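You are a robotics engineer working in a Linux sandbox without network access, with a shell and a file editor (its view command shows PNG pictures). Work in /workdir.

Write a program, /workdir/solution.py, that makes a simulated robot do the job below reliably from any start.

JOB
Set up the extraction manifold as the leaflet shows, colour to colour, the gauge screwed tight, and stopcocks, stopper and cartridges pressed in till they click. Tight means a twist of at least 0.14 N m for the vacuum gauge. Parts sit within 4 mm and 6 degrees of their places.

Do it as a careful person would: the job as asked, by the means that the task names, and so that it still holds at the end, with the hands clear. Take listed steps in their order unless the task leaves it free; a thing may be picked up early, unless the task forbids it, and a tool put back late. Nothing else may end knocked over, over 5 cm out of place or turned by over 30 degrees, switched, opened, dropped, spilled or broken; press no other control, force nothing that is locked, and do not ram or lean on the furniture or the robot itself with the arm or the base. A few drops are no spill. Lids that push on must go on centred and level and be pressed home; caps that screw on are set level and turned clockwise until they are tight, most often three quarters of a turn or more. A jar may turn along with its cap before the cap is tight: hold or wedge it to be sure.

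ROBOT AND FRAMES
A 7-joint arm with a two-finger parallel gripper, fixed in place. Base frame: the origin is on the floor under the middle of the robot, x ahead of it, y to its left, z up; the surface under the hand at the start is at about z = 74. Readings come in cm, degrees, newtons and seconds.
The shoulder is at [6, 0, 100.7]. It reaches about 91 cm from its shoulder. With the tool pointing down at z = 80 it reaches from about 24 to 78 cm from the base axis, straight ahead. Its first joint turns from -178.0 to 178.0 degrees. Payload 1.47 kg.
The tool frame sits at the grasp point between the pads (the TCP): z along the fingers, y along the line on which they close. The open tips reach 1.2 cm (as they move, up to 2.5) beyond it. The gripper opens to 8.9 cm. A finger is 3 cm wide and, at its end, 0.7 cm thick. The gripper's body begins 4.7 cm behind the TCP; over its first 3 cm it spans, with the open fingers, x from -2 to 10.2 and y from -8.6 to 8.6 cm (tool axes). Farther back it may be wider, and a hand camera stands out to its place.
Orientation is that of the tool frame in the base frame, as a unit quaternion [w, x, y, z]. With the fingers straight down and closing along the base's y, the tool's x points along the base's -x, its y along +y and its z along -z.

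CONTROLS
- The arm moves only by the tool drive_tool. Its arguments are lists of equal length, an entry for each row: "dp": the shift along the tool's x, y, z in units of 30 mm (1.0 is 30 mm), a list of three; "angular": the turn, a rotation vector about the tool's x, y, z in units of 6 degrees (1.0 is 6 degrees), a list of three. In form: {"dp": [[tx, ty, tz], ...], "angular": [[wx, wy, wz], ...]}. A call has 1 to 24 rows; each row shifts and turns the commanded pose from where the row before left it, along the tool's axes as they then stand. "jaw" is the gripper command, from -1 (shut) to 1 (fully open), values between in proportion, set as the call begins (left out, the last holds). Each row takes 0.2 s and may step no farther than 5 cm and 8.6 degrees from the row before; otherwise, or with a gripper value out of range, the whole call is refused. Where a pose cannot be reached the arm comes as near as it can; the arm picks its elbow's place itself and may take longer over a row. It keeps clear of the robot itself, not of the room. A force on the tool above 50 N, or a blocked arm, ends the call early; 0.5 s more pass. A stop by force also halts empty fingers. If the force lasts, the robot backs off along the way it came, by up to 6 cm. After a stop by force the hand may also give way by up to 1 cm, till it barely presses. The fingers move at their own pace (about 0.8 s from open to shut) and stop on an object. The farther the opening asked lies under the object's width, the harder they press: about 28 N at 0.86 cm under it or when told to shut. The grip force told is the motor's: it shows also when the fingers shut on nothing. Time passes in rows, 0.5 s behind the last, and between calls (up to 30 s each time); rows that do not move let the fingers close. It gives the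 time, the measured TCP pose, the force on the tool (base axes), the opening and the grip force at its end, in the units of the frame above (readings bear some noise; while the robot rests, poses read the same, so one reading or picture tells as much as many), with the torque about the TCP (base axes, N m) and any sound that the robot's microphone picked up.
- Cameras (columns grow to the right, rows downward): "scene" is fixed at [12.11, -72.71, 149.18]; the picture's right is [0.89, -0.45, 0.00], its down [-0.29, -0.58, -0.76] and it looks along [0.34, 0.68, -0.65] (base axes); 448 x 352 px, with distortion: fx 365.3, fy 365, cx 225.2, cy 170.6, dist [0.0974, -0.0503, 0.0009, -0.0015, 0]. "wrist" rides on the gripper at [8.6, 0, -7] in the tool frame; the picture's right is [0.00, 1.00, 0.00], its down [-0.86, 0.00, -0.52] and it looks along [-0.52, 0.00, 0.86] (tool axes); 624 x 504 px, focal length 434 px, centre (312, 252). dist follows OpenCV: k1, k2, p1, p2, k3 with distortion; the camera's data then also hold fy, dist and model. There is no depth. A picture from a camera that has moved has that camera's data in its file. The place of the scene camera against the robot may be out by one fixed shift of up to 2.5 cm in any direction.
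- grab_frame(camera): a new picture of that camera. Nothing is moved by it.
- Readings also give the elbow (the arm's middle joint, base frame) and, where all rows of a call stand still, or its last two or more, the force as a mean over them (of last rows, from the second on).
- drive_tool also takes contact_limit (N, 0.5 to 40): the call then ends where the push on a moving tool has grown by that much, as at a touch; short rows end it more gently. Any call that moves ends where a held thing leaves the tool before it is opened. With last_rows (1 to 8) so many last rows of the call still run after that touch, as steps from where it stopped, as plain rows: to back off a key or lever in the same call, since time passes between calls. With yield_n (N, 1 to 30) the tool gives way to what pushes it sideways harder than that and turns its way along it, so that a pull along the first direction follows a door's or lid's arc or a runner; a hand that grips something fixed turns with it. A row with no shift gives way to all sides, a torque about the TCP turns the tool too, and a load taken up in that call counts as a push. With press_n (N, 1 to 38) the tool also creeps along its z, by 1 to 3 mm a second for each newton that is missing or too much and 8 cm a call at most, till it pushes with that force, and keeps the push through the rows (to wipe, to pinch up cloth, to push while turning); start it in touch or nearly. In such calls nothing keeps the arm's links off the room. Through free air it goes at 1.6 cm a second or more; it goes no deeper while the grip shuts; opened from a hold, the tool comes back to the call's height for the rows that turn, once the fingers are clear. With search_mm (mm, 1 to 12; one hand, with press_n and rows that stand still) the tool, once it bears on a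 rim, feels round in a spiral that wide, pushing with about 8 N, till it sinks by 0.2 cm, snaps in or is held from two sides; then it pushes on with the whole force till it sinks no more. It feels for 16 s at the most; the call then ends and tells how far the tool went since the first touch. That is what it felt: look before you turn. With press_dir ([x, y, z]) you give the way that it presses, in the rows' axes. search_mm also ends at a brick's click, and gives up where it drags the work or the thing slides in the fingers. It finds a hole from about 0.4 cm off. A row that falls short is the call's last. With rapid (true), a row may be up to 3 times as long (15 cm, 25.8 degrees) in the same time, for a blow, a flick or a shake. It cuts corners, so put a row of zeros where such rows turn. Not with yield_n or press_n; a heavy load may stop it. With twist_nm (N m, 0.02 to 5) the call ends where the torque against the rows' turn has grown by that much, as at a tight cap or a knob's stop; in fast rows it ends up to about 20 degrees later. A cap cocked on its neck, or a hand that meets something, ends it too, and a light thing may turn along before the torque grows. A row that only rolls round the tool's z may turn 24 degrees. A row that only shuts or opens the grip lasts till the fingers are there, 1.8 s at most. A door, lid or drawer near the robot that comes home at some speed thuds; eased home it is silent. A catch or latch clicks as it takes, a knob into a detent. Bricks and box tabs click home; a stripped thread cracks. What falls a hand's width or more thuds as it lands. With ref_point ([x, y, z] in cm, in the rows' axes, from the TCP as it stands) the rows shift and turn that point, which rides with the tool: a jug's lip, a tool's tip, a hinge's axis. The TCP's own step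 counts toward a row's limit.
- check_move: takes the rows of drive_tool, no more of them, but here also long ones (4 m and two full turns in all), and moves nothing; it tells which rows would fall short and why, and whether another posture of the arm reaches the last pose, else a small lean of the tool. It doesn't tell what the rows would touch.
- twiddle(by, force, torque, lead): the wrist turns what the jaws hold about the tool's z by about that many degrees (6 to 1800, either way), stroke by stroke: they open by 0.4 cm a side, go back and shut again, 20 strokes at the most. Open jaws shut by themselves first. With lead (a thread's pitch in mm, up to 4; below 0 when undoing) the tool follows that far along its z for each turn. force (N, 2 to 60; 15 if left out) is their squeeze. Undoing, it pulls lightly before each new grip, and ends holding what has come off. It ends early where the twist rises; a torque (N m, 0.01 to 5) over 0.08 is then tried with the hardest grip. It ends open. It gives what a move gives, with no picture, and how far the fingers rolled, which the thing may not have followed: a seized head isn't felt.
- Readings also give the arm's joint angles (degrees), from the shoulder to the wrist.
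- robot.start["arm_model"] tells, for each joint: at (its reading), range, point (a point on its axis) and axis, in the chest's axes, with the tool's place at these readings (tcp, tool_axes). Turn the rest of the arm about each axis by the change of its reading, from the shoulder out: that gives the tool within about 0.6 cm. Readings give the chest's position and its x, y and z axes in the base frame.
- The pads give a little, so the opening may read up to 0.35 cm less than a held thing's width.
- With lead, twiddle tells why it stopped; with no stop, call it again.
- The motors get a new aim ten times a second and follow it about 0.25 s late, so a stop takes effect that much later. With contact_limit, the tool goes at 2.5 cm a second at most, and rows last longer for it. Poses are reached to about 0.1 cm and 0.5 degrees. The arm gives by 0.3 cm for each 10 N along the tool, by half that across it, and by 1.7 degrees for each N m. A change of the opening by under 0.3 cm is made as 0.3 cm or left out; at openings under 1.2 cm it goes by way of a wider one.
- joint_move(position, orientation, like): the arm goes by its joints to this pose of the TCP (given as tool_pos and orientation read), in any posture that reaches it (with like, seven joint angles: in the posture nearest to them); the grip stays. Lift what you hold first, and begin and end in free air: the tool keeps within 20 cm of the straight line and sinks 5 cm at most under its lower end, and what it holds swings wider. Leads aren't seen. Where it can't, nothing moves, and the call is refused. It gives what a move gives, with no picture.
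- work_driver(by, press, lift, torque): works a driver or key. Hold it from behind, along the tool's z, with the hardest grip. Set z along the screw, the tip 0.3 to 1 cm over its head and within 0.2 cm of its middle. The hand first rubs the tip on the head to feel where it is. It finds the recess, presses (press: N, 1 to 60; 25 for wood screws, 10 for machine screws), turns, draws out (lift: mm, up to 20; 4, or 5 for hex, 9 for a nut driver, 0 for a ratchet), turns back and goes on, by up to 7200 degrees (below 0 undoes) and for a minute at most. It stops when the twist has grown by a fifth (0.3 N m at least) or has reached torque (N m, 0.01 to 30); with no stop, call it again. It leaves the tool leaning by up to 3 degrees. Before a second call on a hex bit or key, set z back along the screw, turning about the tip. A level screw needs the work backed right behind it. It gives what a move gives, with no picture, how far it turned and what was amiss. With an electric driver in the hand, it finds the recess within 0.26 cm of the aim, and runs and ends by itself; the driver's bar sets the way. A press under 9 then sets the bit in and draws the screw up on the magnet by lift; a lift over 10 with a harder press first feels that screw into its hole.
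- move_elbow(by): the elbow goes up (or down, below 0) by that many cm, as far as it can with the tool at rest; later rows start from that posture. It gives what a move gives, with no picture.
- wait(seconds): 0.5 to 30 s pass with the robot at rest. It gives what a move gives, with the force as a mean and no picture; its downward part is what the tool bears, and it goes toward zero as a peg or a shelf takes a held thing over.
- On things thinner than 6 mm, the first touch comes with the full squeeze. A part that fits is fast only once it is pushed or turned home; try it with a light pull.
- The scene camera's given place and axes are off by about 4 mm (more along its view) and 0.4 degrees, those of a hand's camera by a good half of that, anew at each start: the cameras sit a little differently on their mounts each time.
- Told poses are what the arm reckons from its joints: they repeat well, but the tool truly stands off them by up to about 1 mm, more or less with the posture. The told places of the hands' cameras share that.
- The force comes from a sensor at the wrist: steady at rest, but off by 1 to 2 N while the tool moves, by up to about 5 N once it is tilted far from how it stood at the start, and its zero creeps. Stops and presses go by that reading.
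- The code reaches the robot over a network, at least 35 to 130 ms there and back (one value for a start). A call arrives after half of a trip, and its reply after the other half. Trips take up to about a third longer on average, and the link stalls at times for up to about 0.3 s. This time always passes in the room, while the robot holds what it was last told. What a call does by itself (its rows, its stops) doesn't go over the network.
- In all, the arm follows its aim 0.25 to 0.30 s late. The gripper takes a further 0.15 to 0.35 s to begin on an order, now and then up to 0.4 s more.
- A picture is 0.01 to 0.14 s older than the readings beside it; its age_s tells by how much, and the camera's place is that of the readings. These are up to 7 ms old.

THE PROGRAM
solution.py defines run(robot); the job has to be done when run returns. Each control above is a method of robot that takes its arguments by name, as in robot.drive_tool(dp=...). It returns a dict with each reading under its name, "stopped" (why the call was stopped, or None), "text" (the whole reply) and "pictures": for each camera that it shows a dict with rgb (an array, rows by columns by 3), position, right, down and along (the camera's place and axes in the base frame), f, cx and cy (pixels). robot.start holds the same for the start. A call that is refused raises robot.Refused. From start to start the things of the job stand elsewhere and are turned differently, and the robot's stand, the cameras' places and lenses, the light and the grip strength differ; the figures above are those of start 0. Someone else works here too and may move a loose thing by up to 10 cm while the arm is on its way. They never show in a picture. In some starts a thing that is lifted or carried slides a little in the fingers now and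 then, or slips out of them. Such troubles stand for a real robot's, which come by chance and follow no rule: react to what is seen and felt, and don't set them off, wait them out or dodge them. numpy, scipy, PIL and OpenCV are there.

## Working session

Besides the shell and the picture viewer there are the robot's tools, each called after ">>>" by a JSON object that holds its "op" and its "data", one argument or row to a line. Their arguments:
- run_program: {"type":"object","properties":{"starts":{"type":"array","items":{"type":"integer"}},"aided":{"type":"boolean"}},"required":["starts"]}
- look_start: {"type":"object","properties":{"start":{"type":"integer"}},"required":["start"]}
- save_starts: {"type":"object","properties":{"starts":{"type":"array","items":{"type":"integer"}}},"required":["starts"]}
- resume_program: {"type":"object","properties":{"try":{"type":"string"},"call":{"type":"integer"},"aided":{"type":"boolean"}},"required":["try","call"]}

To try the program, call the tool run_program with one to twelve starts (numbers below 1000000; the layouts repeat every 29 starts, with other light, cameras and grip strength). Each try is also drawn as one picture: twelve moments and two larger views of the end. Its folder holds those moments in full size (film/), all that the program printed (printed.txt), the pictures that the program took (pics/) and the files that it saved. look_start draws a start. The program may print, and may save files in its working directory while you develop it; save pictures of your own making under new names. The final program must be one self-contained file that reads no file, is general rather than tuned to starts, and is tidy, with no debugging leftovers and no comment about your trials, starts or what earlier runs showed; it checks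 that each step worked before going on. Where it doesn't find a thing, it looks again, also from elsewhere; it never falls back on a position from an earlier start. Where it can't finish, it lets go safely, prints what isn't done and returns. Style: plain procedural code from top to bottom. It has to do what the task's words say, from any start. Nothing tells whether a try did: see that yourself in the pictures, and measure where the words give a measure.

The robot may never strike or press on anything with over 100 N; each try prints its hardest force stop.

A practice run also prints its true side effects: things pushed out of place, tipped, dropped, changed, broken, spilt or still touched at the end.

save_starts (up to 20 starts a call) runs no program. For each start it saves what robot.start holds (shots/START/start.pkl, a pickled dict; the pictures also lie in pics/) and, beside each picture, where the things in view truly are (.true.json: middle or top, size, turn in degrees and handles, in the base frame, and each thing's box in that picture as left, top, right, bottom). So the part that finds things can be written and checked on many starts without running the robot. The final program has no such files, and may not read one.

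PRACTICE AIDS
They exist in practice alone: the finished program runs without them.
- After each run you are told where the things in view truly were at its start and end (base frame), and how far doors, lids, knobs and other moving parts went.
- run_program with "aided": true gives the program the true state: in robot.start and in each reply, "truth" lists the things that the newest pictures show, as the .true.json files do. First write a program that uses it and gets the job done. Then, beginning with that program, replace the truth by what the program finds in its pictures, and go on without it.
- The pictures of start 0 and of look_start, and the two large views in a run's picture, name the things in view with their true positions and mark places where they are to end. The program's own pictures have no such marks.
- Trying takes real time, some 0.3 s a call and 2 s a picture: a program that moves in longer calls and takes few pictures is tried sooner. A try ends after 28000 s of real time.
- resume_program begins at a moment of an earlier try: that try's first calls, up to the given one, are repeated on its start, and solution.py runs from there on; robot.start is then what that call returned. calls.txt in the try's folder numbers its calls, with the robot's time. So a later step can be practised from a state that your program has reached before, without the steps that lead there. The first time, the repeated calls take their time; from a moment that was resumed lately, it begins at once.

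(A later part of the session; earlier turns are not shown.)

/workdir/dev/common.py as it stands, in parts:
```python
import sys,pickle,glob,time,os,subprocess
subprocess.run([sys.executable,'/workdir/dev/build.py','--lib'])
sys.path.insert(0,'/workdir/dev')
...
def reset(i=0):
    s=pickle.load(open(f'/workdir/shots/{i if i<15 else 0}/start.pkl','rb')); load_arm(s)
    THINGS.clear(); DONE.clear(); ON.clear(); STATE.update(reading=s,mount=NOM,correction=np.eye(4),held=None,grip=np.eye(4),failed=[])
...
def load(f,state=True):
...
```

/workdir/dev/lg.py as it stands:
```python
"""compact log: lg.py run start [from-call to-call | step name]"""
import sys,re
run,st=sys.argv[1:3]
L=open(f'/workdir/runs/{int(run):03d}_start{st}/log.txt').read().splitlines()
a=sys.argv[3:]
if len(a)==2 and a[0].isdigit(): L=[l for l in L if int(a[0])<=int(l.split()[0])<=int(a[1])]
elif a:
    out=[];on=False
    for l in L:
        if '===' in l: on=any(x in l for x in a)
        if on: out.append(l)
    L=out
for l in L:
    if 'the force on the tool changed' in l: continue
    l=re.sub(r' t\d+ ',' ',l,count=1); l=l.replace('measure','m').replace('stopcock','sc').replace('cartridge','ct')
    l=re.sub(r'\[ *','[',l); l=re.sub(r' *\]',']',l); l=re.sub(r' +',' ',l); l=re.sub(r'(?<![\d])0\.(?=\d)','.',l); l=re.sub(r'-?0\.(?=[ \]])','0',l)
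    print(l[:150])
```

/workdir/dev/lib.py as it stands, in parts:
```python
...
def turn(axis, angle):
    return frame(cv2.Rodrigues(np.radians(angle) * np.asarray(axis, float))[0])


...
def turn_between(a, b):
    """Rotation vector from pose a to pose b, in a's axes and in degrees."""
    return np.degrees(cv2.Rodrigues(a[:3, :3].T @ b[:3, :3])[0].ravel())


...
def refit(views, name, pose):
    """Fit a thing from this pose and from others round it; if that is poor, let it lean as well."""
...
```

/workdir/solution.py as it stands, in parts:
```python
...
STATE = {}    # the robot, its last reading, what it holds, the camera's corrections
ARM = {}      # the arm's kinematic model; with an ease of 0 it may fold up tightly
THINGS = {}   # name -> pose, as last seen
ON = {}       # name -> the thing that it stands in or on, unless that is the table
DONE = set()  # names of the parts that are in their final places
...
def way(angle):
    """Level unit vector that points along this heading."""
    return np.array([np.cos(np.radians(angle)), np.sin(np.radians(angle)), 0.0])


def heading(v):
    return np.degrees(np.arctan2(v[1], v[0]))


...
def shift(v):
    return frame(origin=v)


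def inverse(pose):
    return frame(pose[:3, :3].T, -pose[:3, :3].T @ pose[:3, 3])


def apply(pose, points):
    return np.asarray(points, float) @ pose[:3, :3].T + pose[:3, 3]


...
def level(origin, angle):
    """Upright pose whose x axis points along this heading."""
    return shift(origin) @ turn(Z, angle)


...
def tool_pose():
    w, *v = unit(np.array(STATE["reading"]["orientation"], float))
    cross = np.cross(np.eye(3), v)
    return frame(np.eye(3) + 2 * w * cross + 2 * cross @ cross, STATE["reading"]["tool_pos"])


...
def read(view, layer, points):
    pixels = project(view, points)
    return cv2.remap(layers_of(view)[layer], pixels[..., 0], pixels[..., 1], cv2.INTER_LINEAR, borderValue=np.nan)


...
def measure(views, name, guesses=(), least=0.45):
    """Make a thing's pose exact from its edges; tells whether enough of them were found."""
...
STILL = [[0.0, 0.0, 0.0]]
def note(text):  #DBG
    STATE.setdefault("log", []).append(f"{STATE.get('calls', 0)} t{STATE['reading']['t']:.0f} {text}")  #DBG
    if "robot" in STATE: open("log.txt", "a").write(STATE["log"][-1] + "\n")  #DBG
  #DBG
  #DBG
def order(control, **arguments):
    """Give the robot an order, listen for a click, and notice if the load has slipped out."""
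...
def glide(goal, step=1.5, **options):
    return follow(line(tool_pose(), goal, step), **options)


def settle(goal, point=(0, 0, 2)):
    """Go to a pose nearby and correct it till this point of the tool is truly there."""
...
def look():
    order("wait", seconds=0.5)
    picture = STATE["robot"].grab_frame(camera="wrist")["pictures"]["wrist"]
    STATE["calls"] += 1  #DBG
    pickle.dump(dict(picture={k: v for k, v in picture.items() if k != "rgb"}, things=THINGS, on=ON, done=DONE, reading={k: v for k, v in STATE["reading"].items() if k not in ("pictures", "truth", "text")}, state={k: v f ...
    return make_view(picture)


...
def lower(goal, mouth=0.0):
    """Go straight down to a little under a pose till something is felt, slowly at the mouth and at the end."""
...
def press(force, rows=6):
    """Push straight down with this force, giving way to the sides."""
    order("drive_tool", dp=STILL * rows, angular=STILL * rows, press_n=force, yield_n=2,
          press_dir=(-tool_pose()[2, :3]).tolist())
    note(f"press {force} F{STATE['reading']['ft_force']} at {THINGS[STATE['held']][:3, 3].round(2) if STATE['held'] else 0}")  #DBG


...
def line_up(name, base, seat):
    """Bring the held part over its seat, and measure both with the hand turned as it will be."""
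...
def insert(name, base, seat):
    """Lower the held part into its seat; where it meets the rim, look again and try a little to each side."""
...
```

```bash
cd /workdir; ls dev; cat dev/build.py; sed -n 555,600p runs/015_start0/log.txt | cut -c1-170; ls runs/017_start4 | head; sed -n 812,822p runs/017_start4/calls.txt | cut -c1-250
```

```text
base0.py
build.py
cal1.py
common.py
d0.npy
ed.py
exp0.py
geo.py
held.py
kin0.py
lg.py
lib.py
m1.py
m2.py
m3.py
mont.py
old.py
sv.py
t_brass.py
t_cal.py
t_cand.py
t_cr.py
t_cr2.py
t_crop.py
t_find.py
t_held.py
t_meas.py
t_plan.py
t_re.py
t_rim.py
t_rim2.py
t_see.py
t_show.py
t_side.py
t_size.py
t_two.py
truth.py
import sys,glob,re
final='--final' in sys.argv
extra=[a for a in sys.argv[1:] if not a.startswith('--')]
src=''.join(open(f).read() for f in sorted(glob.glob('/workdir/src/[a-z]_*.py')))
open('/workdir/dev/lib.py','w').write(src)
if '--lib' not in sys.argv:
    if final: src=''.join(l for l in src.splitlines(True) if not l.rstrip().endswith('#DBG'))
    open('/workdir/solution.py','w').write(src+''.join(open(e).read() for e in extra))
    print(len(src.splitlines()),'lines')
1319 t2222 measure red cartridge 0.35 d[ 0.02  0.01 -0.01] r[ 0.1 -1.5  0.2] at [ 57.05  25.92 101.06]
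1319 t2222 measure lid 0.96 d[-0.02  0.01 -0.04] r[-0.1  0.  -0.1] at [56.83 17.49 84.03]
1319 t2222 measure red stopcock 0.57 d[-0.03 -0.   -0.01] r[ 0.1 -0.  11. ] at [56.92 25.97 92.04]
1321 t2226 drive_tool: stopped in row 8: the force on the tool changed by as much a heard None F[2.0, -1.4, 0.8] at [58.67, 25.42, 97.97]
1321 t2226 hop (0, 0) h0.80 off [0.06 0.  ]
1322 t2228 press 5 F[1.9, -1.5, 4.7] at [57.15 25.98 99.33]
1327 t2234 drive_tool: stopped in row 10: the force on the tool changed by as much  heard None F[-0.3, -0.3, 0.4] at [58.79, 25.39, 97.89]
1327 t2234 hop (1, 0) h0.73 off [ 0.13 -0.03]
1328 t2236 press 5 F[-0.8, -0.1, 4.8] at [57.19 25.89 99.3 ]
1331 t2240 drive_tool: stopped in row 9: the force on the tool changed by as much a heard None F[0.7, -1.4, 0.0] at [58.66, 25.44, 97.97]
1331 t2240 hop (-1, 0) h0.80 off [ 0.03 -0.01]
1332 t2242 press 5 F[1.2, -1.5, 4.4] at [57.05 26.   99.32]
1337 t2248 drive_tool: stopped in row 10: the force on the tool changed by as much  heard None F[0.2, -1.3, -0.1] at [58.76, 25.58, 97.99]
1337 t2248 hop (0, 1) h0.82 off [0.14 0.19]
1338 t2249 press 5 F[0.6, -1.1, 6.0] at [57.14 26.13 99.51]
1343 t2255 drive_tool: stopped in row 10: the force on the tool changed by as much  heard None F[-0.1, -0.5, -0.2] at [58.61, 25.3, 97.93]
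1343 t2255 hop (0, -1) h0.77 off [-0.04 -0.05]
1344 t2257 press 5 F[1.1, 0.7, 3.9] at [57.01 25.84 99.34]
1349 t2263 drive_tool: stopped in row 9: the force on the tool changed by as much a heard None F[0.0, -1.4, 0.1] at [58.92, 25.4, 97.98]
1349 t2263 hop (2, 0) h0.81 off [ 0.31 -0.03]
1350 t2264 press 5 F[0.5, -1.1, 6.2] at [57.29 25.92 99.49]
1355 t2270 drive_tool: stopped in row 9: the force on the tool changed by as much a heard None F[0.0, -1.3, -0.2] at [58.29, 25.59, 97.97]
1355 t2270 hop (-2, 0) h0.81 off [-0.38  0.16]
1356 t2272 press 5 F[-0.7, -1.0, 6.0] at [56.71 26.09 99.49]
1361 t2278 drive_tool: stopped in row 9: the force on the tool changed by as much a heard None F[-0.2, -1.4, -0.2] at [58.8, 25.51, 97.99]
1361 t2278 hop (1, 1) h0.83 off [0.15 0.1 ]
1362 t2279 press 5 F[0.6, -1.3, 6.0] at [57.17 26.03 99.51]
1367 t2286 drive_tool: stopped in row 11: the force on the tool changed by as much  heard None F[1.0, -1.0, 0.0] at [58.54, 25.42, 97.97]
1367 t2286 hop (-1, -1) h0.80 off [-0.09  0.02]
1368 t2287 press 5 F[1.5, 0.0, 4.1] at [56.92 25.9  99.36]
1372 t2293 drive_tool: stopped in row 11: the force on the tool changed by as much  heard None F[-0.1, 0.0, -0.1] at [58.64, 25.34, 97.89]
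1372 t2293 hop (1, -1) h0.73 off [-0.03 -0.07]
1373 t2294 press 5 F[-1.3, 0.4, 3.9] at [57.1  25.83 99.33]
1377 t2299 drive_tool: stopped in row 10: the force on the tool changed by as much  heard None F[-0.1, -1.3, -0.1] at [58.5, 25.64, 97.96]
1377 t2299 hop (-1, 1) h0.79 off [-0.11  0.23]
1378 t2301 press 5 F[0.0, -1.4, 6.4] at [56.88 26.16 99.47]
1383 t2307 drive_tool: stopped in row 7: the force on the tool changed by as much a heard None F[0.0, -1.1, -0.5] at [58.97, 25.21, 97.97]
1383 t2307 hop (3, 0) h0.81 off [ 0.33 -0.2 ]
1384 t2308 press 5 F[0.6, -1.2, 5.7] at [57.39 25.74 99.49]
1389 t2314 drive_tool: stopped in row 9: the force on the tool changed by as much a heard None F[-0.2, -1.4, 0.0] at [58.13, 25.6, 97.96]
1389 t2314 hop (-3, 0) h0.79 off [-0.49  0.17]
1390 t2316 press 5 F[-0.2, -1.6, 5.5] at [56.51 26.13 99.48]
1391 t2317 TROUBLE red cartridge: the red cartridge would not go into the red stopcock
1397 t2332 drive_tool: stopped in row 21: the force on the tool changed by as much  heard None F[0.5, 1.9, 1.1] at [40.44, -32.61, 76.78]
1403 t2341 measure red cartridge 0.93 d[-0.16 -0.4   0.02] r[ 2.3  1.2 -1. ] at [ 39.33 -31.56  75.07]
1403 t2341 measure red cartridge 0.93 d[ 0.01  0.   -0.01] r[ 0.1  0.4 -0.1] at [ 39.34 -31.57  75.07]
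calls.txt
film
film.png
log.txt
pics
printed.txt
solution.py
v0003.pkl
v0006.pkl
v0009.pkl
812 1418.7 s joint_move
813 1419.8 s wait
814 1419.8 s grab_frame
815 1421.8 s drive_tool
816 1422.8 s wait
817 1422.9 s grab_frame
818 1424.3 s drive_tool
819 1426.3 s drive_tool
820 1428.3 s drive_tool
821 1430.1 s drive_tool
822 1431.1 s drive_tool
```

```bash
cd /workdir; sed -n 600,660p runs/015_start0/log.txt | grep -v "force on the tool" | cut -c1-170; python dev/lg.py 017 8 "red cartridge" | cut -c1-200 | head -40;  python dev/lg.py 017 4 "red stopcock" "stopper" | cut -c1-200 | head -70
```

```text
1403 t2341 measure red cartridge 0.93 d[ 0.01  0.   -0.01] r[ 0.1  0.4 -0.1] at [ 39.34 -31.57  75.07]
1403 t2341 plan red cartridge -> red stopcock cost 0.6 hold 0.0 w1.6 pitch 60 head 0 seat [0.  0.  6.6] -120
1407 t2347 measure red cartridge 0.91 d[ 0.02 -0.01 -0.01] r[ 0.1 -0.6  0.1] at [ 39.33 -31.54  75.06]
1413 t2358 gap 1.45 for 1.56
1422 t2371 measure red cartridge 0.37 d[0.03 0.01 0.1 ] r[ 0.1 -1.5  0.3] at [ 56.97  25.97 101.1 ]
1422 t2371 measure lid 0.99 d[-0.04 -0.06  0.02] r[ 0.   0.  -0.1] at [56.79 17.43 84.05]
1422 t2371 measure red stopcock 0.54 d[0.01 0.   0.01] r[0.  0.  0.6] at [56.91 25.91 92.07]
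1424 t2375 hop (0, 0) h0.67 off [0.01 0.04]
1425 t2377 press 5 F[-0.6, -1.9, 5.6] at [57.08 25.88 99.39]
1430 t2382 hop (1, 0) h0.71 off [ 0.17 -0.11]
1431 t2384 press 5 F[2.6, -1.0, 4.0] at [57.31 25.82 99.21]
1436 t2391 hop (-1, 0) h0.66 off [-0.1   0.07]
1437 t2392 press 5 F[-0.7, -2.0, 5.3] at [56.95 25.96 99.38]
1442 t2398 hop (0, 1) h0.67 off [0.09 0.17]
1443 t2400 press 5 F[-0.8, -1.8, 5.5] at [57.11 26.   99.38]
1448 t2406 hop (0, -1) h0.67 off [-0.07 -0.15]
1449 t2408 press 5 F[-0.9, -1.9, 5.5] at [56.94 25.68 99.38]
1452 t2412 hop (2, 0) h0.71 off [ 0.3  -0.16]
1453 t2414 press 5 F[-0.7, -1.3, 3.8] at [57.27 25.74 99.2 ]
1458 t2421 hop (-2, 0) h0.67 off [-0.22  0.16]
1459 t2422 press 5 F[-0.9, -1.9, 5.7] at [56.78 26.03 99.39]
1462 t2427 hop (1, 1) h0.69 off [0.31 0.13]
1463 t2428 press 5 F[-0.7, -2.1, 5.5] at [57.32 26.   99.39]
1468 t2436 hop (-1, -1) h0.48 off [-0.21  0.  ]
1469 t2437 press 5 F[-0.7, -1.8, 5.6] at [56.79 25.88 99.18]
1474 t2445 hop (1, -1) h0.45 off [ 0.08 -0.08]
1475 t2446 press 5 F[-0.1, 0.6, 4.2] at [57.08 25.78 99.05]
1476 t2448 press 12 F[-1.7, -0.4, 11.1] at [57.09 25.77 98.76]
1477 t2450 drive_tool: None heard snap F[-2.4, -1.0, 17.7] at [58.55, 24.91, 96.89]
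1477 t2450 press 18 F[-2.4, -1.0, 17.7] at [57.09 25.77 98.38]
1478 t2451 press 2 F[0.3, 1.5, 1.4] at [57.07 25.8  98.39]
1482 t2457 measure red cartridge 0.84 d[-0.29  0.13  0.17] r[-0.  -0.1 -1.8] at [56.78 25.92 98.56]
1482 t2457 seated red cartridge [-0.09  0.23 -0.16] [-0.2 -0.5 -1.8]
1482 t2457 === yellow cartridge
1487 t2466 measure yellow cartridge 0.93 d[-0.29 -0.35  0.01] r[ 1.8  0.9 -1. ] at [67.98 12.41 75.06]
1487 t2466 measure yellow cartridge 0.93 d[-0.07  0.07  0.01] r[-1.   1.   0.5] at [67.98 12.41 75.06]
1487 t2466 plan yellow cartridge -> None cost 12.3 hold 0.4 w1.6 pitch 0 head 0 seat [41.4 31.4 75.1] 9
1492 t2480 measure yellow cartridge 0.93 d[-0.04  0.    0.03] r[ 0.   0.5 -0. ] at [68.02 12.41 75.09]
1495 t2485 gap 1.55 for 1.56
1509 t2514 measure yellow cartridge 0.91 d[-0.31 -0.04  0.01] r[ 0.4  1.1 -0.2] at [41.28 31.78 75.06]
1509 t2514 measure yellow cartridge 0.93 d[ 0.05 -0.41 -0.01] r[ 0.6  0.3 -0.9] at [41.28 31.77 75.1 ]
1509 t2514 plan yellow cartridge -> yellow stopcock cost 2.0 hold 0.5 w1.6 pitch 60 head 0 seat [0.  0.  6.6] 180
1513 t2519 measure yellow cartridge 0.93 d[ 0.04  0.01 -0.02] r[ 0.2 -0.7  0.1] at [41.24 31.76 75.08]
1519 t2530 gap 1.45 for 1.56
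1521 t2533 refused it found no way there; nothing moved
1529 t2551 measure yellow cartridge 0.50 d[0.02 0.01 0.02] r[-0.  -0.4 -0.1] at [ 56.92  22.84 100.98]
1529 t2551 measure lid 0.78 d[ 0.03 -0.01  0.02] r[-0.1  0.   0.2] at [56.82 17.42 84.07]
1529 t2551 measure yellow stopcock 0.59 d[0.09 0.02 0.05] r[ 0.  -0.1  4.7] at [56.92 22.94 92.04]
1533 t2556 hop (0, 0) h0.89 off [-0.1   0.03]
860 === red ct
864 m red ct .93 d[.3 -.33 .01] r[9.3 0 3.4] at [34.48 13.64 75.06]
864 m red ct .93 d[.08 -.72 .01] r[-2.2 -.3 -1.4] at [34.47 13.64 75.06]
864 plan red ct -> None cost 11.3 ease 1 hold .2 w1.6 pitch 0 head 0 seat [35.3 25.5 75.1] 8
868 m red ct .72 d[.22 -.01 -.03] r[.1 0 .2] at [34.6 13.81 75.02]
873 gap 1.52 for 1.56
882 m red ct .85 d[-.18 .07 0] r[.7 0 .2] at [35.15 25.52 75.05]
882 plan red ct -> red sc cost 1.4 ease 1 hold .6 w1.6 pitch 60 head 0 seat [0 0 6.6] 15
888 m red ct .99 d[-.03 -.03 .03] r[1.3 -.1 .1] at [35.13 25.48 75.08]
888 TROUBLE red ct: there is no room for the hand
892 m red ct 1.00 d[.3 .08 0] r[.4 0 .2] at [35.12 25.5 75.05]
892 m red ct 1.00 d[-.01 .02 0] r[-.2 0 -.1] at [35.12 25.5 75.05]
892 plan red ct -> red sc cost 3.0 ease 1 hold 2.2 w1.6 pitch 52 head 0 seat [0 0 6.6] 15
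896 m red ct .97 d[.03 -.03 .02] r[.1 0 0] at [35.15 25.47 75.07]
898 touch -.03
901 gap 1.44 for 1.56
903 TROUBLE red ct: there is no clear way for the arm
909 m red ct .97 d[.01 .13 .02] r[.5 0 .1] at [35.34 25.6 75.07]
913 m red ct 1.00 d[.3 .04 .01] r[.5 0 .2] at [35.31 25.64 75.06]
913 m red ct 1.00 d[-.02 .05 .01] r[-.2 0 -.1] at [35.31 25.64 75.06]
913 plan red ct -> red sc cost 3.0 ease 1 hold 2.2 w1.6 pitch 52 head 0 seat [0 0 6.6] 15
917 m red ct 1.00 d[.03 -.04 .02] r[.4 0 .1] at [35.35 25.6 75.07]
919 touch -.04
923 gap 1.44 for 1.56
925 TROUBLE red ct: there is no clear way for the arm
931 m red ct .97 d[.01 -.03 .03] r[3.4 -.1 .4] at [35.36 25.44 75.08]
936 m red ct .99 d[.29 .12 0] r[-.7 0 -.4] at [35.35 25.47 75.05]
936 m red ct .99 d[-.01 .04 0] r[-.1 0 -.1] at [35.35 25.47 75.05]
936 plan red ct -> red sc cost 2.9 ease 1 hold 2.2 w1.6 pitch 52 head 0 seat [0 0 6.6] 15
940 m red ct 1.00 d[.02 -.04 .03] r[.5 0 .1] at [35.38 25.44 75.08]
942 touch -.01
946 gap 1.44 for 1.56
948 TROUBLE red ct: there is no clear way for the arm
954 m red ct .97 d[-.02 -.01 .03] r[.7 0 .1] at [35.32 25.46 75.08]
958 m red ct .99 d[.34 -.15 .01] r[3.1 0 1.5] at [35.33 25.52 75.06]
958 m red ct .99 d[.01 .06 .01] r[.1 0 0] at [35.33 25.52 75.06]
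958 plan red ct -> red sc cost 3.0 ease 1 hold 2.2 w1.6 pitch 52 head 0 seat [0 0 6.6] 15
962 m red ct .97 d[.01 -.07 .03] r[.4 0 .1] at [35.35 25.45 75.08]
964 touch -.03
966 gap 1.44 for 1.56
352 === stopper
356 m stopper .83 d[.21 -.14 0] r[.2 0 1.3] at [35.96 -25.85 74.6]
356 m stopper .29 d[-.27 .23 0] r[.2 0 -5.9] at [31.82 -29.33 74.6]
356 m stopper .40 d[.25 -.02 0] r[.5 .1 1.7] at [26.76 -25.06 74.6]
356 m stopper .85 d[.3 0 0] r[-.8 0 -14.2] at [35.96 -25.86 74.6]
356 m gauge stand .92 d[-.22 .27 .01] r[0 0 0] at [35.57 -20.02 74.01]
356 plan stopper -> None cost 14.2 ease 1 hold 2.0 w1.2 pitch 0 head 0 seat [38.6 27.7 74.6] 71
360 m stopper .76 d[-.05 0 -.02] r[-.9 0 -.9] at [35.91 -25.86 74.58]
363 gap 1.24 for 1.2
374 m stopper .75 d[-.01 -.48 -.02] r[-.1 0 0] at [39.02 27.56 74.58]
374 plan stopper -> lid cost 1.4 ease 1 hold .6 w1.2 pitch 60 head 0 seat [8.5 0 6.9] 165
382 m stopper .82 d[-.01 -.02 -.01] r[-.4 0 .5] at [39.04 27.54 74.59]
384 touch .03
388 gap 1.21 for 1.2
391 refused a move was refused: it found no way there; nothing moved
399 m stopper .73 d[.01 .01 -.07] r[-.7 -.7 .4] at [51.91 4.13 93.09]
399 m lid .53 d[.03 -.07 .25] r[-.1 .1 -.1] at [52.03 12.52 84.09]
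403 hop (0, 0) h.67 off [.02 -.05]
404 press 7 F[-2.3, .2, 7.5] at [52.01 4. 91.03]
405 press 12 F[-2.2, 1.0, 10.9] at [52.03 4. 91.03]
406 press 18 F[-1.2, 1.0, 16.2] at [52.03 4.01 91.02]
407 drive_tool: None heard snap F[-1.1, .6, 23.1] at [54.05, 3.48, 91.9]
407 press 24 F[-1.1, .6, 23.1] at [52. 4.07 90.87]
408 press 2 F[-.9, 1.0, 2.6] at [51.79 4.03 90.88]
412 m stopper .69 d[-.03 -.09 .02] r[0 0 0] at [51.97 3.94 91.01]
412 seated stopper [-.1 .01 .01] [-.1 -.1 0]
412 === red sc
417 m red sc .91 d[-.14 -.24 0] r[156.8 4.1 .8] at [40.45 -34.78 74.6]
417 m red sc .90 d[-.17 .07 0] r[-.4 0 -.1] at [40.45 -34.78 74.6]
417 m sc stand .98 d[.04 -.02 .07] r[.1 0 0] at [46.73 -22.53 74.07]
417 plan red sc -> None cost 16.4 ease 1 hold 2.6 w2.0 pitch -10 head -0 seat [66.3 6.1 74.6] 98
421 m red sc .79 d[-.01 0 .01] r[.6 0 -.2] at [40.45 -34.79 74.61]
424 gap 2.05 for 2.05
434 m red sc .78 d[0 .18 .02] r[8.5 -.1 -1.3] at [66.07 6.09 74.62]
434 plan red sc -> sc stand cost 6.2 ease 1 hold 1.6 w1.2 pitch 60 head 0 seat [-1.6 0 4.6] -15
442 m red sc .89 d[.03 .02 0] r[-11.7 0 .3] at [66.05 6.11 74.6]
444 touch .10
447 gap 1.21 for 1.2
457 m red sc .41 d[.01 0 -.07] r[-5.1 -.7 9.7] at [46.64 -20.94 80.93]
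457 m sc stand .99 d[-.05 0 .09] r[-.1 0 -.1] at [46.68 -22.53 74.09]
460 hop (0, 0) h.02 off [.05 .03]
464 m red sc .80 d[.02 .02 .01] r[0 0 -15.5] at [46.65 -20.9 78.68]
464 seated red sc [-.03 .02 .02] [-.1 .2 -15.5]
464 plan red sc -> lid cost .9 ease 1 hold .7 w1.2 pitch 0 head 180 seat [-8.5 0 8.] -90
468 m red sc .86 d[.04 -.02 .01] r[0 0 -1.5] at [46.69 -20.92 78.67]
472 gap 1.24 for 1.2
482 m red sc .61 d[0 .03 -.02] r[-.8 0 .4] at [52.13 20.99 94.42]
482 handle [154. -1.]
482 m lid .66 d[-.11 -.03 .16] r[.1 .1 -.3] at [51.92 12.5 84.]
486 hop (0, 0) h.17 off [-.01 -.02]
487 press 7 F[-1.7, .2, 7.5] at [52.05 21.01 92.17]
488 press 12 F[-1.2, -.3, 11.4] at [52.08 21.05 92.14]
489 drive_tool: None heard snap F[-2.2, -.5, 18.3] at [52.08, 21.08, 93.87]
489 press 18 F[-2.2, -.5, 18.3] at [52.07 21.02 92.04]
490 press 2 F[2.0, 2.4, 2.1] at [51.94 20.99 92.04]
494 m red sc .69 d[-.12 0 .01] r[0 0 -.4] at [51.89 20.98 92.01]
494 seated red sc [.12 0 0] [0 .2 -.4]
```

```bash
cd /workdir; cat > dev/resume.py <<'EOF'
"""resume.py run start call body.py : builds solution.py = src + state of that moment + body (defines body())"""
import sys,pickle,base64,subprocess,glob,os
run,st,call,body=sys.argv[1:5]
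f=[g for g in sorted(glob.glob(f'/workdir/runs/{int(run):03d}_start{st}/v*.pkl')) if int(g[-8:-4])<=int(call)][-1]
d=pickle.load(open(f,'rb'))
sys.path.insert(0,'/workdir/dev')
from common import *
reset(int(st))
def plain(x):
    if isinstance(x,np.ndarray): return ('arr',x.tolist())
    if isinstance(x,dict): return {k:plain(v) for k,v in x.items()}
    if isinstance(x,list): return [plain(v) for v in x]
    if isinstance(x,np.generic): return x.item()
    return x
blob=repr(plain(dict(things=d['things'],on=d['on'],done=list(d['done']),state=d['state'],arm=dict(ARM))))
open('/tmp/tail.py','w').write(f'''
def unplain(x):
    if isinstance(x,tuple) and x and x[0]=='arr': return np.array(x[1])
    if isinstance(x,dict): return {{k:unplain(v) for k,v in x.items()}}
    if isinstance(x,list): return [unplain(v) for v in x]
    return x
def run(robot):
    d=unplain({blob})
    THINGS.update(d['things']); ON.update(d['on']); DONE.update(d['done']); STATE.update(d['state']); ARM.update(d['arm'])
    STATE.update(robot=robot,reading=robot.start)
    order("wait",seconds=0.5)
    body()
'''+open(body).read())
subprocess.run([sys.executable,'/workdir/dev/build.py','/tmp/tail.py'])
print(f)
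EOF
cat > /tmp/b1.py <<'EOF'
def body():
    name, base = "red cartridge", "red stopcock"
    note(f"gap {STATE['reading']['finger_gap']}")
    seat = level((0,0,6.6), heading((inverse(THINGS[base]) @ THINGS[name])[:3,0]))
    line_up(name, base, seat)
    target = THINGS[base] @ seat
    end = -Z*7.4
    def z(): return round(float((THINGS[name]-target)[2,3]),2)
    def wiggle(force, amp):
        tip = apply(STATE["grip"], end)
        R = STATE["grip"][:3,:3]
        ang = [(R @ (way(a+45) - way(a)) * amp / 6).tolist() for a in range(0,720,45)]
        ang = [(R @ way(0) * amp/6).tolist()] + ang + [(-R @ way(0) * amp/6).tolist()] + STILL*2
        order("drive_tool", dp=STILL*len(ang), angular=ang, press_n=force, press_dir=(-tool_pose()[2,:3]).tolist(), ref_point=tip.tolist())
    def spiral(force, amp):
        R = tool_pose()[:3,:3].T
        dp = [(R @ (way(a+45) - way(a)) * amp / 3).tolist() for a in range(0,720,45)]
        dp = [(R @ way(0) * amp/3).tolist()] + dp + [(-R @ way(0) * amp/3).tolist()] + STILL*2
        order("drive_tool", dp=dp, angular=STILL*len(dp), press_n=force, press_dir=(-tool_pose()[2,:3]).tolist())
    for mode in ("hard","hard","wiggle","wiggle","spiral","spiral","search","search"):
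        goal, tip = target @ inverse(STATE["grip"]), apply(STATE["grip"], end)
        settle(shift(Z*1.15) @ goal, tip)
        lower(goal, 0.8)
        out=[mode, z()]
        press(7); out.append(z())
        if mode=="hard":
            for f in (10,13):
                if z()>0.3: press(f); out.append((f,z(),STATE["reading"]["ft_force"]))
        elif z()>0.3:
            if mode=="wiggle": wiggle(7,1.5)
            if mode=="spiral": spiral(7,0.12)
            if mode=="search":
                r=order("drive_tool", dp=STILL*4, angular=STILL*4, press_n=9, search_mm=3, press_dir=(-tool_pose()[2,:3]).tolist()); out.append(r["stopped"])
            out.append((z(),STATE["reading"]["ft_force"]))
        note(f"RESULT {out} clicked {STATE['clicked']}")
        look()
        glide(shift(Z*(1.4-z())) @ tool_pose(), 0.3, contact_limit=10)
        measure([look()], name)
EOF
python dev/resume.py 17 4 817 /tmp/b1.py
```

```text
1708 lines
/workdir/runs/017_start4/v0817.pkl
```

>>> {"op": "resume_program", "data": {
  "try": "017_start4",
  "call": 817
}}

```text
start 4: the program crashed; ended at 1442 s after 21 calls; force stops 0; side effects: spe cart red is still touched; picture: runs/018_start4/film.png
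truly, at the start (base frame, cm): collection rack middle [48.6, 59.0, 79.6], turned -101.0 degrees; manifold lid middle [69.5, 47.3, 77.3], turned -22.0 degrees; red collection tube middle [33.1, 39.5, 79.5], turned -83.0 degrees; yellow collection tube middle [31.9, 49.7, 79.5], turned -83.0 degrees; green collection tube middle [33.5, 36.1, 79.5], turned -83.0 degrees; blue collection tube middle [32.3, 46.3, 79.5], turned -83.0 degrees; purple collection tube middle [32.7, 42.9, 79.5], turned -83.0 degrees; red stopcock middle [41.2, -33.0, 74.7], turned 159.0 degrees; red extraction cartridge middle [68.9, -13.4, 74.9], turned -89.0 degrees; yellow stopcock middle [74.5, -20.2, 74.5], turned 150.0 degrees; yellow extraction cartridge middle [52.1, -11.0, 75.5], turned 54.0 degrees; green stopcock middle [68.0, 15.3, 74.5], turned 10.0 degrees; green extraction cartridge middle [36.1, -9.2, 74.9], turned 37.0 degrees; blue stopcock middle [47.0, -40.7, 74.5], turned 168.0 degrees; blue extraction cartridge middle [34.1, -30.8, 74.9], turned -20.0 degrees; purple extraction cartridge middle [62.6, -8.7, 74.9], turned 137.0 degrees
truly, at the end (base frame, cm): collection rack middle [52.1, 12.6, 80.4], turned -90.0 degrees; manifold lid middle [51.9, 12.4, 87.3], turned -90.0 degrees; red stopcock middle [45.1, -18.2, 76.1], turned -175.0 degrees; red extraction cartridge middle [50.8, 20.5, 103.2], turned 98.0 degrees; yellow stopcock middle [51.7, 17.9, 90.1], turned -89.0 degrees; yellow extraction cartridge middle [52.0, -10.8, 75.4], turned 91.0 degrees; green stopcock middle [51.7, 14.9, 90.1], turned -90.0 degrees; green extraction cartridge middle [36.1, -9.2, 74.9], turned 37.0 degrees; blue stopcock middle [51.7, 9.9, 90.1], turned -87.0 degrees; blue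 extraction cartridge middle [34.1, -30.8, 74.9], turned -20.0 degrees; purple stopcock middle [51.7, 6.9, 90.1], turned -90.0 degrees; purple extraction cartridge middle [62.6, -8.7, 74.9], turned 137.0 degrees; blanking stopper middle [51.9, 3.9, 89.6], turned -61.0 degrees; vacuum gauge middle [51.9, -4.7, 83.3], turned -60.0 degrees; vacuum tank middle [52.0, 9.2, 80.4], turned -90.0 degrees; collection tube stand middle [32.7, 42.9, 76.0], turned -83.0 degrees
Traceback (most recent call last):
  File "solution.py", line 1720, in run
    body()
    ~~~~^^
  File "solution.py", line 1725, in body
    line_up(name, base, seat)
    ~~~~~~~^^^^^^^^^^^^^^^^^^
  File "solution.py", line 1530, in line_up
    raise RuntimeError(f"the {base} could not be measured")
RuntimeError: the red stopcock could not be measured
```

```bash
cd /workdir; sed -i 's/"red cartridge", "red stopcock"/"red cartridge", "yellow stopcock"/; s/^    note(f"gap.*/    THINGS.pop("red stopcock"); ON.pop("red stopcock"); measure([look()], name)/' /tmp/b1.py; python dev/resume.py 17 4 817 /tmp/b1.py
```

```text
1708 lines
/workdir/runs/017_start4/v0817.pkl
```

>>> {"op": "resume_program", "data": {
  "try": "017_start4",
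  "call": 817
}}

```text
start 4: the program ran to its end; ended at 1541 s after 84 calls; force stops 0; side effects: spe cart red is still touched; picture: runs/019_start4/film.png
truly, at the start (base frame, cm): collection rack middle [48.6, 59.0, 79.6], turned -101.0 degrees; manifold lid middle [69.5, 47.3, 77.3], turned -22.0 degrees; red collection tube middle [33.1, 39.5, 79.5], turned -83.0 degrees; yellow collection tube middle [31.9, 49.7, 79.5], turned -83.0 degrees; green collection tube middle [33.5, 36.1, 79.5], turned -83.0 degrees; blue collection tube middle [32.3, 46.3, 79.5], turned -83.0 degrees; purple collection tube middle [32.7, 42.9, 79.5], turned -83.0 degrees; red stopcock middle [41.2, -33.0, 74.7], turned 159.0 degrees; red extraction cartridge middle [68.9, -13.4, 74.9], turned -89.0 degrees; yellow stopcock middle [74.5, -20.2, 74.5], turned 150.0 degrees; yellow extraction cartridge middle [52.1, -11.0, 75.5], turned 54.0 degrees; green stopcock middle [68.0, 15.3, 74.5], turned 10.0 degrees; green extraction cartridge middle [36.1, -9.2, 74.9], turned 37.0 degrees; blue stopcock middle [47.0, -40.7, 74.5], turned 168.0 degrees; blue extraction cartridge middle [34.1, -30.8, 74.9], turned -20.0 degrees; purple extraction cartridge middle [62.6, -8.7, 74.9], turned 137.0 degrees
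truly, at the end (base frame, cm): collection rack middle [52.1, 12.6, 80.4], turned -90.0 degrees; manifold lid middle [52.0, 12.4, 87.3], turned -90.0 degrees; red stopcock middle [45.1, -18.2, 76.1], turned -175.0 degrees; red extraction cartridge middle [52.0, 17.9, 96.0], turned 67.0 degrees; yellow stopcock middle [51.8, 17.9, 90.1], turned -89.0 degrees; yellow extraction cartridge middle [52.0, -10.8, 75.4], turned 91.0 degrees; green stopcock middle [51.8, 14.9, 90.1], turned -90.0 degrees; green extraction cartridge middle [36.1, -9.2, 74.9], turned 37.0 degrees; blue stopcock middle [51.7, 9.9, 90.1], turned -87.0 degrees; purple stopcock middle [51.7, 6.9, 90.1], turned -90.0 degrees; purple extraction cartridge middle [62.6, -8.7, 74.9], turned 137.0 degrees; blanking stopper middle [51.9, 3.9, 89.6], turned -62.0 degrees; vacuum gauge middle [51.9, -4.7, 83.3], turned -60.0 degrees; vacuum tank middle [52.0, 9.2, 80.4], turned -90.0 degrees; leaflet middle [84.7, 10.3, 87.3], turned -82.0 degrees; collection tube stand middle [32.7, 42.9, 76.0], turned -83.0 degrees
```

```bash
cd /workdir; python dev/lg.py 19 4 | grep -v "^[0-9]* press" | cut -c1-200; grep RESULT runs/019_start4/log.txt
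```

```text
820 m red ct .62 d[-.02 0 .08] r[.5 .2 .1] at [51.88 20.89 101.04]
826 m red ct .65 d[-.02 .01 0] r[-.1 -.2 0] at [51.91 18.01 100.95]
826 m lid .54 d[-.01 -.15 .15] r[-.1 0 -.1] at [51.92 12.29 83.99]
826 m yellow sc .67 d[.06 .09 .09] r[0 0 -1.3] at [51.96 17.92 92.08]
829 RESULT ['hard', -.02, -.03] clicked True
834 m red ct .61 d[-.03 .01 -.01] r[-.1 .4 0] at [52.08 18. 99.68]
838 RESULT ['hard', -.01, -.01] clicked True
843 m red ct .65 d[-.02 .03 -.01] r[-.4 .9 -.2] at [52.04 18.01 99.7]
848 RESULT ['wiggle', .75, .74, (.73, [-.3, .1, 6.7])] clicked True
853 m red ct .63 d[-.01 0 -.01] r[0 .4 0] at [52.01 17.98 99.73]
858 RESULT ['wiggle', .74, .74, (.74, [-.8, 1.0, 7.3])] clicked True
863 m red ct .59 d[-.01 .01 -.02] r[-.2 1.2 -.2] at [52. 18. 99.71]
869 RESULT ['spiral', .71, .7, (.7, [-.7, .3, 6.6])] clicked True
874 m red ct .64 d[0 0 .03] r[0 -1.7 0] at [51.96 18.07 99.72]
878 RESULT ['spiral', .73, .73, (.72, [-.7, .5, 6.4])] clicked True
883 m red ct .62 d[-.01 .01 -.02] r[-.2 1.6 -.2] at [52.03 17.97 99.71]
888 drive_tool: stopped in row 4: it sank and bears again, or is held from t heard None F[-.2, .0, 1.8] at [52.67, 18.96, 96.36]
888 RESULT ['search', .72, .7, 'stopped in row 4: it sank and bears again, or is held from two sides; the commanded pose is now the md one', (-.08, [-
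893 m red ct .61 d[.01 .01 .07] r[-.4 -3.3 .9] at [52.05 17.2 100.14]
896 RESULT ['search', -.0, -.01] clicked True
901 m red ct .66 d[-.02 .01 -.02] r[0 1.2 0] at [52.04 17.96 99.73]
829 t1438 RESULT ['hard', -0.02, -0.03] clicked True
838 t1451 RESULT ['hard', -0.01, -0.01] clicked True
848 t1465 RESULT ['wiggle', 0.75, 0.74, (0.73, [-0.3, 0.1, 6.7])] clicked True
858 t1479 RESULT ['wiggle', 0.74, 0.74, (0.74, [-0.8, 1.0, 7.3])] clicked True
869 t1494 RESULT ['spiral', 0.71, 0.7, (0.7, [-0.7, 0.3, 6.6])] clicked True
878 t1508 RESULT ['spiral', 0.73, 0.73, (0.72, [-0.7, 0.5, 6.4])] clicked True
888 t1525 RESULT ['search', 0.72, 0.7, 'stopped in row 4: it sank and bears again, or is held from two sides; the commanded pose is now the measured one', (-0.08, [-0.2, 0.0, 1.8])] clicked True
896 t1537 RESULT ['search', -0.0, -0.01] clicked True
```

```bash
cd /workdir; cat > /tmp/b1.py <<'EOF'
def body():
    name, base = "red cartridge", "yellow stopcock"
    THINGS.pop("red stopcock"); ON.pop("red stopcock"); measure([look()], name)
    seat = level((0,0,6.6), heading((inverse(THINGS[base]) @ THINGS[name])[:3,0]))
    line_up(name, base, seat)
    target = THINGS[base] @ seat
    end = -Z*7.4
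    STATE["clicked"]=False
    grip=STATE["grip"]
    goal, tip = target @ inverse(grip), apply(grip, end)
    R=turn(Z, heading(goal[:3,0]))[:3,:3]
    def z(): return ((THINGS[name]-target)[:3,3]@R).round(2).tolist()
    for mode,off in [("p",(0,0)),("p",(.08,0)),("p",(-.08,0)),("p",(0,.08)),("p",(0,-.08)),("p",(.16,0)),("p",(-.16,0)),("p",(0,.16)),("p",(0,-.16)),("p",(0,0)),
                ("s",(0,.25)),("s",(0,-.25)),("s",(.25,0)),("s",(-.25,0)),("s",(.2,.2)),("s",(-.2,-.2)),("s",(.4,0)),("s",(-.4,0)),("p",(0,0))]:
        o=R@np.array([*off,0])
        settle(shift(o+Z*1.15) @ goal, tip)
        lower(shift(o)@goal, 0.8)
        out=[mode, off, z()]
        if z()[2]>0.3:
            if mode=="p":
                press(7); press(7); out.append(z())
                if z()[2]>0.3: press(12); out.append(z())
            if z()[2]>0.3:
                t=STATE["reading"]["t"]
                r=order("drive_tool", dp=STILL*4, angular=STILL*4, press_n=9, search_mm=4, press_dir=(-tool_pose()[2,:3]).tolist()); out+=["S",z(),round(r["t"]-t),str(r["stopped"])[18:60]]
                if off==(0,.25): print(r["text"])
        if z()[2]<0.3:
            glide(shift(Z*0.05)@goal, 0.1, contact_limit=6); out+=["F",STATE["reading"]["ft_force"]]
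        glide(shift(Z*(1.4-z()[2])) @ tool_pose(), 0.3, contact_limit=10)
        v=look(); f,s=refit([v],name,THINGS[name])
        note(f"RESULT {out} {turn_between(THINGS[name],f).round(1)} {STATE['clicked']}")
EOF
python dev/resume.py 17 4 817 /tmp/b1.py
```

```text
1708 lines
/workdir/runs/017_start4/v0817.pkl
```

>>> {"op": "resume_program", "data": {
  "try": "017_start4",
  "call": 817
}}

```text
start 4: the program ran to its end; ended at 1695 s after 166 calls; force stops 0; side effects: spe cart red is still touched; picture: runs/020_start4/film.png
truly, at the start (base frame, cm): collection rack middle [48.6, 59.0, 79.6], turned -101.0 degrees; manifold lid middle [69.5, 47.3, 77.3], turned -22.0 degrees; red collection tube middle [33.1, 39.5, 79.5], turned -83.0 degrees; yellow collection tube middle [31.9, 49.7, 79.5], turned -83.0 degrees; green collection tube middle [33.5, 36.1, 79.5], turned -83.0 degrees; blue collection tube middle [32.3, 46.3, 79.5], turned -83.0 degrees; purple collection tube middle [32.7, 42.9, 79.5], turned -83.0 degrees; red stopcock middle [41.2, -33.0, 74.7], turned 159.0 degrees; red extraction cartridge middle [68.9, -13.4, 74.9], turned -89.0 degrees; yellow stopcock middle [74.5, -20.2, 74.5], turned 150.0 degrees; yellow extraction cartridge middle [52.1, -11.0, 75.5], turned 54.0 degrees; green stopcock middle [68.0, 15.3, 74.5], turned 10.0 degrees; green extraction cartridge middle [36.1, -9.2, 74.9], turned 37.0 degrees; blue stopcock middle [47.0, -40.7, 74.5], turned 168.0 degrees; blue extraction cartridge middle [34.1, -30.8, 74.9], turned -20.0 degrees; purple extraction cartridge middle [62.6, -8.7, 74.9], turned 137.0 degrees
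truly, at the end (base frame, cm): collection rack middle [52.1, 12.6, 80.4], turned -90.0 degrees; manifold lid middle [51.9, 12.5, 87.3], turned -90.0 degrees; red stopcock middle [45.1, -18.2, 76.1], turned -175.0 degrees; red extraction cartridge middle [51.9, 17.9, 96.6], turned 91.0 degrees; yellow stopcock middle [51.7, 18.0, 90.1], turned -89.0 degrees; yellow extraction cartridge middle [52.0, -10.8, 75.4], turned 91.0 degrees; green stopcock middle [51.7, 15.0, 90.1], turned -90.0 degrees; green extraction cartridge middle [36.1, -9.2, 74.9], turned 37.0 degrees; blue stopcock middle [51.7, 10.0, 90.1], turned -87.0 degrees; blue extraction cartridge middle [34.1, -30.8, 74.9], turned -20.0 degrees; purple stopcock middle [51.7, 7.0, 90.1], turned -89.0 degrees; purple extraction cartridge middle [62.6, -8.7, 74.9], turned 137.0 degrees; blanking stopper middle [51.9, 4.0, 89.6], turned -61.0 degrees; vacuum gauge middle [51.9, -4.7, 83.3], turned -60.0 degrees; vacuum tank middle [52.0, 9.2, 80.4], turned -90.0 degrees; leaflet middle [84.7, 10.3, 87.3], turned -82.0 degrees
t: 1554.8
tool_pos: [52.79, 19.92, 96.47]
orientation: [0.201, 0.776, 0.512, -0.308]
ft_force: [0.5, 0.0, 1.2]
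mean force: [-0.25, 0.23, 7.73]
ft_torque: [0.08, 0.04, -0.04]
finger_gap: 1.55
grip_force: 28.0
joint angles: [33.1, 40.2, 2.4, 64.0, -24.3, 112.9, -33.4]
elbow: [25.1, 12.7, 119.7]
joints allow a turn about the tool's z of: [250.0, -150.0]
the tool went since the first touch: [0.29, -0.01, -0.78]
chest position: [-0.01, -0.01, 100.7]
chest axes: [[1.0, 0.0, 0.0], [0.0, 1.0, 0.0], [0.0, 0.0, 1.0]]
stopped in row 4: it sank and bears again, or is held from two sides; the commanded pose is now the measured one
```

```bash
cd /workdir; grep RESULT runs/020_start4/log.txt | cut -d' ' -f4- | sed 's/0\././g; s/, /,/g'; cat runs/020_start4/printed.txt | cut -c1-600
```

```text
['p',(0,0),[-.01,-.06,-.02],'F',[-.5,.6,.8]] [-3.7  .3 -.3] False
['p',(.08,0),[.08,.02,.0],'F',[.1,.5,.6]] [ .2 -.2  . ] False
['p',(-.08,0),[.02,.05,-.02],'F',[-.2,.3,.9]] [-1.6 -.1 -.2] False
['p',(0,.08),[-.03,.01,-.03],'F',[.1,.7,.8]] [-4.1  .4 -.1] False
['p',(0,-.08),[.06,-.03,-.03],'F',[.2,.5,.4]] [-1.4 -.1 -.2] False
['p',(.16,0),[.21,.01,-.0],'F',[.8,.8,.5]] [ .2 -.2  . ] False
['p',(-.16,0),[-.04,.01,.51],[-.06,.0,-.02],'F',[-.5,1.4,5.3]] [-2.9  .2 -.2] False
['p',(0,.16),[-.01,.1,.68],[.03,.07,-.02],'F',[.7,-.5,5.6]] [-1.6  .  -.2] False
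['p',(0,-.16),[.07,-.19,-.01],'F',[.7,.8,.6]] [-4.2  .3 -.3] False
['p',(0,0),[.06,-.02,-.01],'F',[2.0,.9,.9]] [ .3 -.3  .1] False
['s',(0,.25),[-.0,.26,.77],'S',[.13,.01,.01],6,'it sank and bears again,or is held from t','F',[1.0,.2,.6]] [-.8 -.3 -.2] False
['s',(0,-.25),[.05,-.23,.79],'S',[.19,.1,-.04],7,'it sank and bears again,or is held from t','F',[.7,.8,.4]] [-2.  -.2 -.4] False
['s',(.25,0),[.18,-.05,.53],'S',[-.02,-.33,-.24],18,'','F',[1.7,4.3,2.9]] [-.  -.1 -. ] False
['s',(-.25,0),[-.21,.01,.55],'S',[.16,-.05,-.22],5,'it sank and bears again,or is held from t','F',[1.1,.3,.7]] [-.1 -.3 -. ] False
['s',(.2,.2),[.27,.14,.56],'S',[.01,.0,-.23],6,'it sank and bears again,or is held from t','F',[.4,.2,.1]] [-.1 -.1 -. ] False
['s',(-.2,-.2),[-.15,-.28,.54],'S',[.2,.14,-.23],7,'it sank and bears again,or is held from t','F',[1.0,.7,-.2]] [-.1 -.1 -. ] False
['s',(.4,0),[.39,-.0,.57],'S',[-.0,-.03,-.25],7,'it sank and bears again,or is held from t','F',[.4,.6,.4]] [-.1 -.2 -. ] False
['s',(-.4,0),[-.4,.05,.57],'S',[-.79,.03,-.24],7,'it sank and bears again,or is held from t','F',[-.1,-.7,.4]] [-.2 -.4 -. ] False
['p',(0,0),[.04,.02,.29],'F',[1.4,1.9,.8]] [-.2 -.3 -.1] False
t: 1554.8
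tool_pos: [52.79, 19.92, 96.47]
orientation: [0.201, 0.776, 0.512, -0.308]
ft_force: [0.5, 0.0, 1.2]
mean force: [-0.25, 0.23, 7.73]
ft_torque: [0.08, 0.04, -0.04]
finger_gap: 1.55
grip_force: 28.0
joint angles: [33.1, 40.2, 2.4, 64.0, -24.3, 112.9, -33.4]
elbow: [25.1, 12.7, 119.7]
joints allow a turn about the tool's z of: [250.0, -150.0]
the tool went since the first touch: [0.29, -0.01, -0.78]
chest position: [-0.01, -0.01, 100.7]
chest axes: [[1.0, 0.0, 0.0], [0.0, 1.0, 0.0], [0.0, 0.0, 1.0]]
stopped in row 4: it sank and bears again, or is held from two sides; the commanded pose is now the measured one
```

```bash
cd /workdir; cat dev/held.py; python dev/held.py 017 0 7 9 12 | cut -c1-170 | head -70; cat dev/t_re.py
```

```text
"""held.py run starts: first held measure after each grasp"""
import sys,re,glob
run=int(sys.argv[1])
for st in sys.argv[2:]:
    L=open(f'/workdir/runs/{run:03d}_start{st}/log.txt').read().splitlines(); out=[]; name=None; armed=False
    for l in L:
        p=l.split()
        if p[2]=='plan': name=l.split('plan ')[1].split(' ->')[0]; to=l.split('-> ')[1].split(' cost')[0]
        if p[2]=='gap': armed=to!='None'; t0=int(p[1][1:])
        short=''.join(w[0] for w in (name or '').split()).replace('ys','ys')
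        if 'slipped' in l: out.append(f'**SLIP {short} +{int(p[1][1:])-t0}s**'); armed=False
        m=re.search(r'measure (.*?) (\d\.\d\d) d\[(.*?)\] r\[(.*?)\]',l)
        if armed and m and m[1]==name:
            d=[float(x) for x in m[3].split()]; r=[float(x) for x in m[4].split()]
            out.append(f"{short}{'>s' if 'stand' in to else ''}:{d[2]:+.1f}"+(f"/a{d[0]:+.1f}" if abs(d[0])>.15 else '')+(f"/p{r[1]:+.0f}" if abs(r[1])>3 else '')); armed=False
    print(st,' '.join(out))
0 g:+0.2/p-3 r:+0.0 rt:+0.3 yt:-1.1 gt:+0.2 bt:+0.8/a-0.4 pt:+0.0 l:+0.3/a-0.2 **SLIP s +6s**
7 g:-0.1 r:+0.8 rt:+0.0 yt:+0.0 gt:-0.0 bt:+0.1 pt:+0.0 l:-0.1 s:-0.1 rs>s:-0.1 rs:-0.1 ys>s:+0.1 ys:+0.0 ys:-0.0 ys:-0.1 ys:+0.0 **SLIP ys +19s** ys>s:-0.0 ys:-0.1
9 g:-0.0 r:+0.0 rt:+0.0 yt:+0.0 gt:+0.1 bt:+0.1 pt:+0.0 l:+0.6/a-0.2 **SLIP s +5s**
12 g:-0.0 **SLIP r +4s** r:-0.0 rt:+0.1 yt:-0.0 gt:+0.0
"""re-run every logged measure of a run with the present code: t_re.py run pattern"""
from common import *
import re
run,pat=sys.argv[1:3]; mode=sys.argv[3] if len(sys.argv)>3 else 'any'
reset(int(run.split('start')[1])); ims=[]; seen=set()
for l in open(f'/workdir/runs/{run}/log.txt'):
    m=re.match(r'(\d+) t\d+ measure (.*?) (\d\.\d\d) d',l)
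    if not m or not re.fullmatch(pat,m[2]) or (m[1],m[2]) in seen: continue
    seen.add((m[1],m[2])); f=f'/workdir/runs/{run}/v{int(m[1]):04d}.pkl'
    if not os.path.exists(f): continue
    v=load(f); n=m[2]; held=STATE['held']==n
    if n not in THINGS or mode=='held' and not held or mode=='free' and held: continue
    STATE['log']=[]; p,s=refit([v],n,THINGS[n])
    t=re.sub(r' +',' ',' | '.join(x.split(' ',2)[2] for x in STATE['log']).replace('measure ','').split(' at ')[0])
    print(m[1],'H' if held else 'L' if lying(p) else 'U',m[3],t)
    ims.append(draw_fit(v,n,p,4,220,.6))
if ims: tile(ims[:24],6)
```

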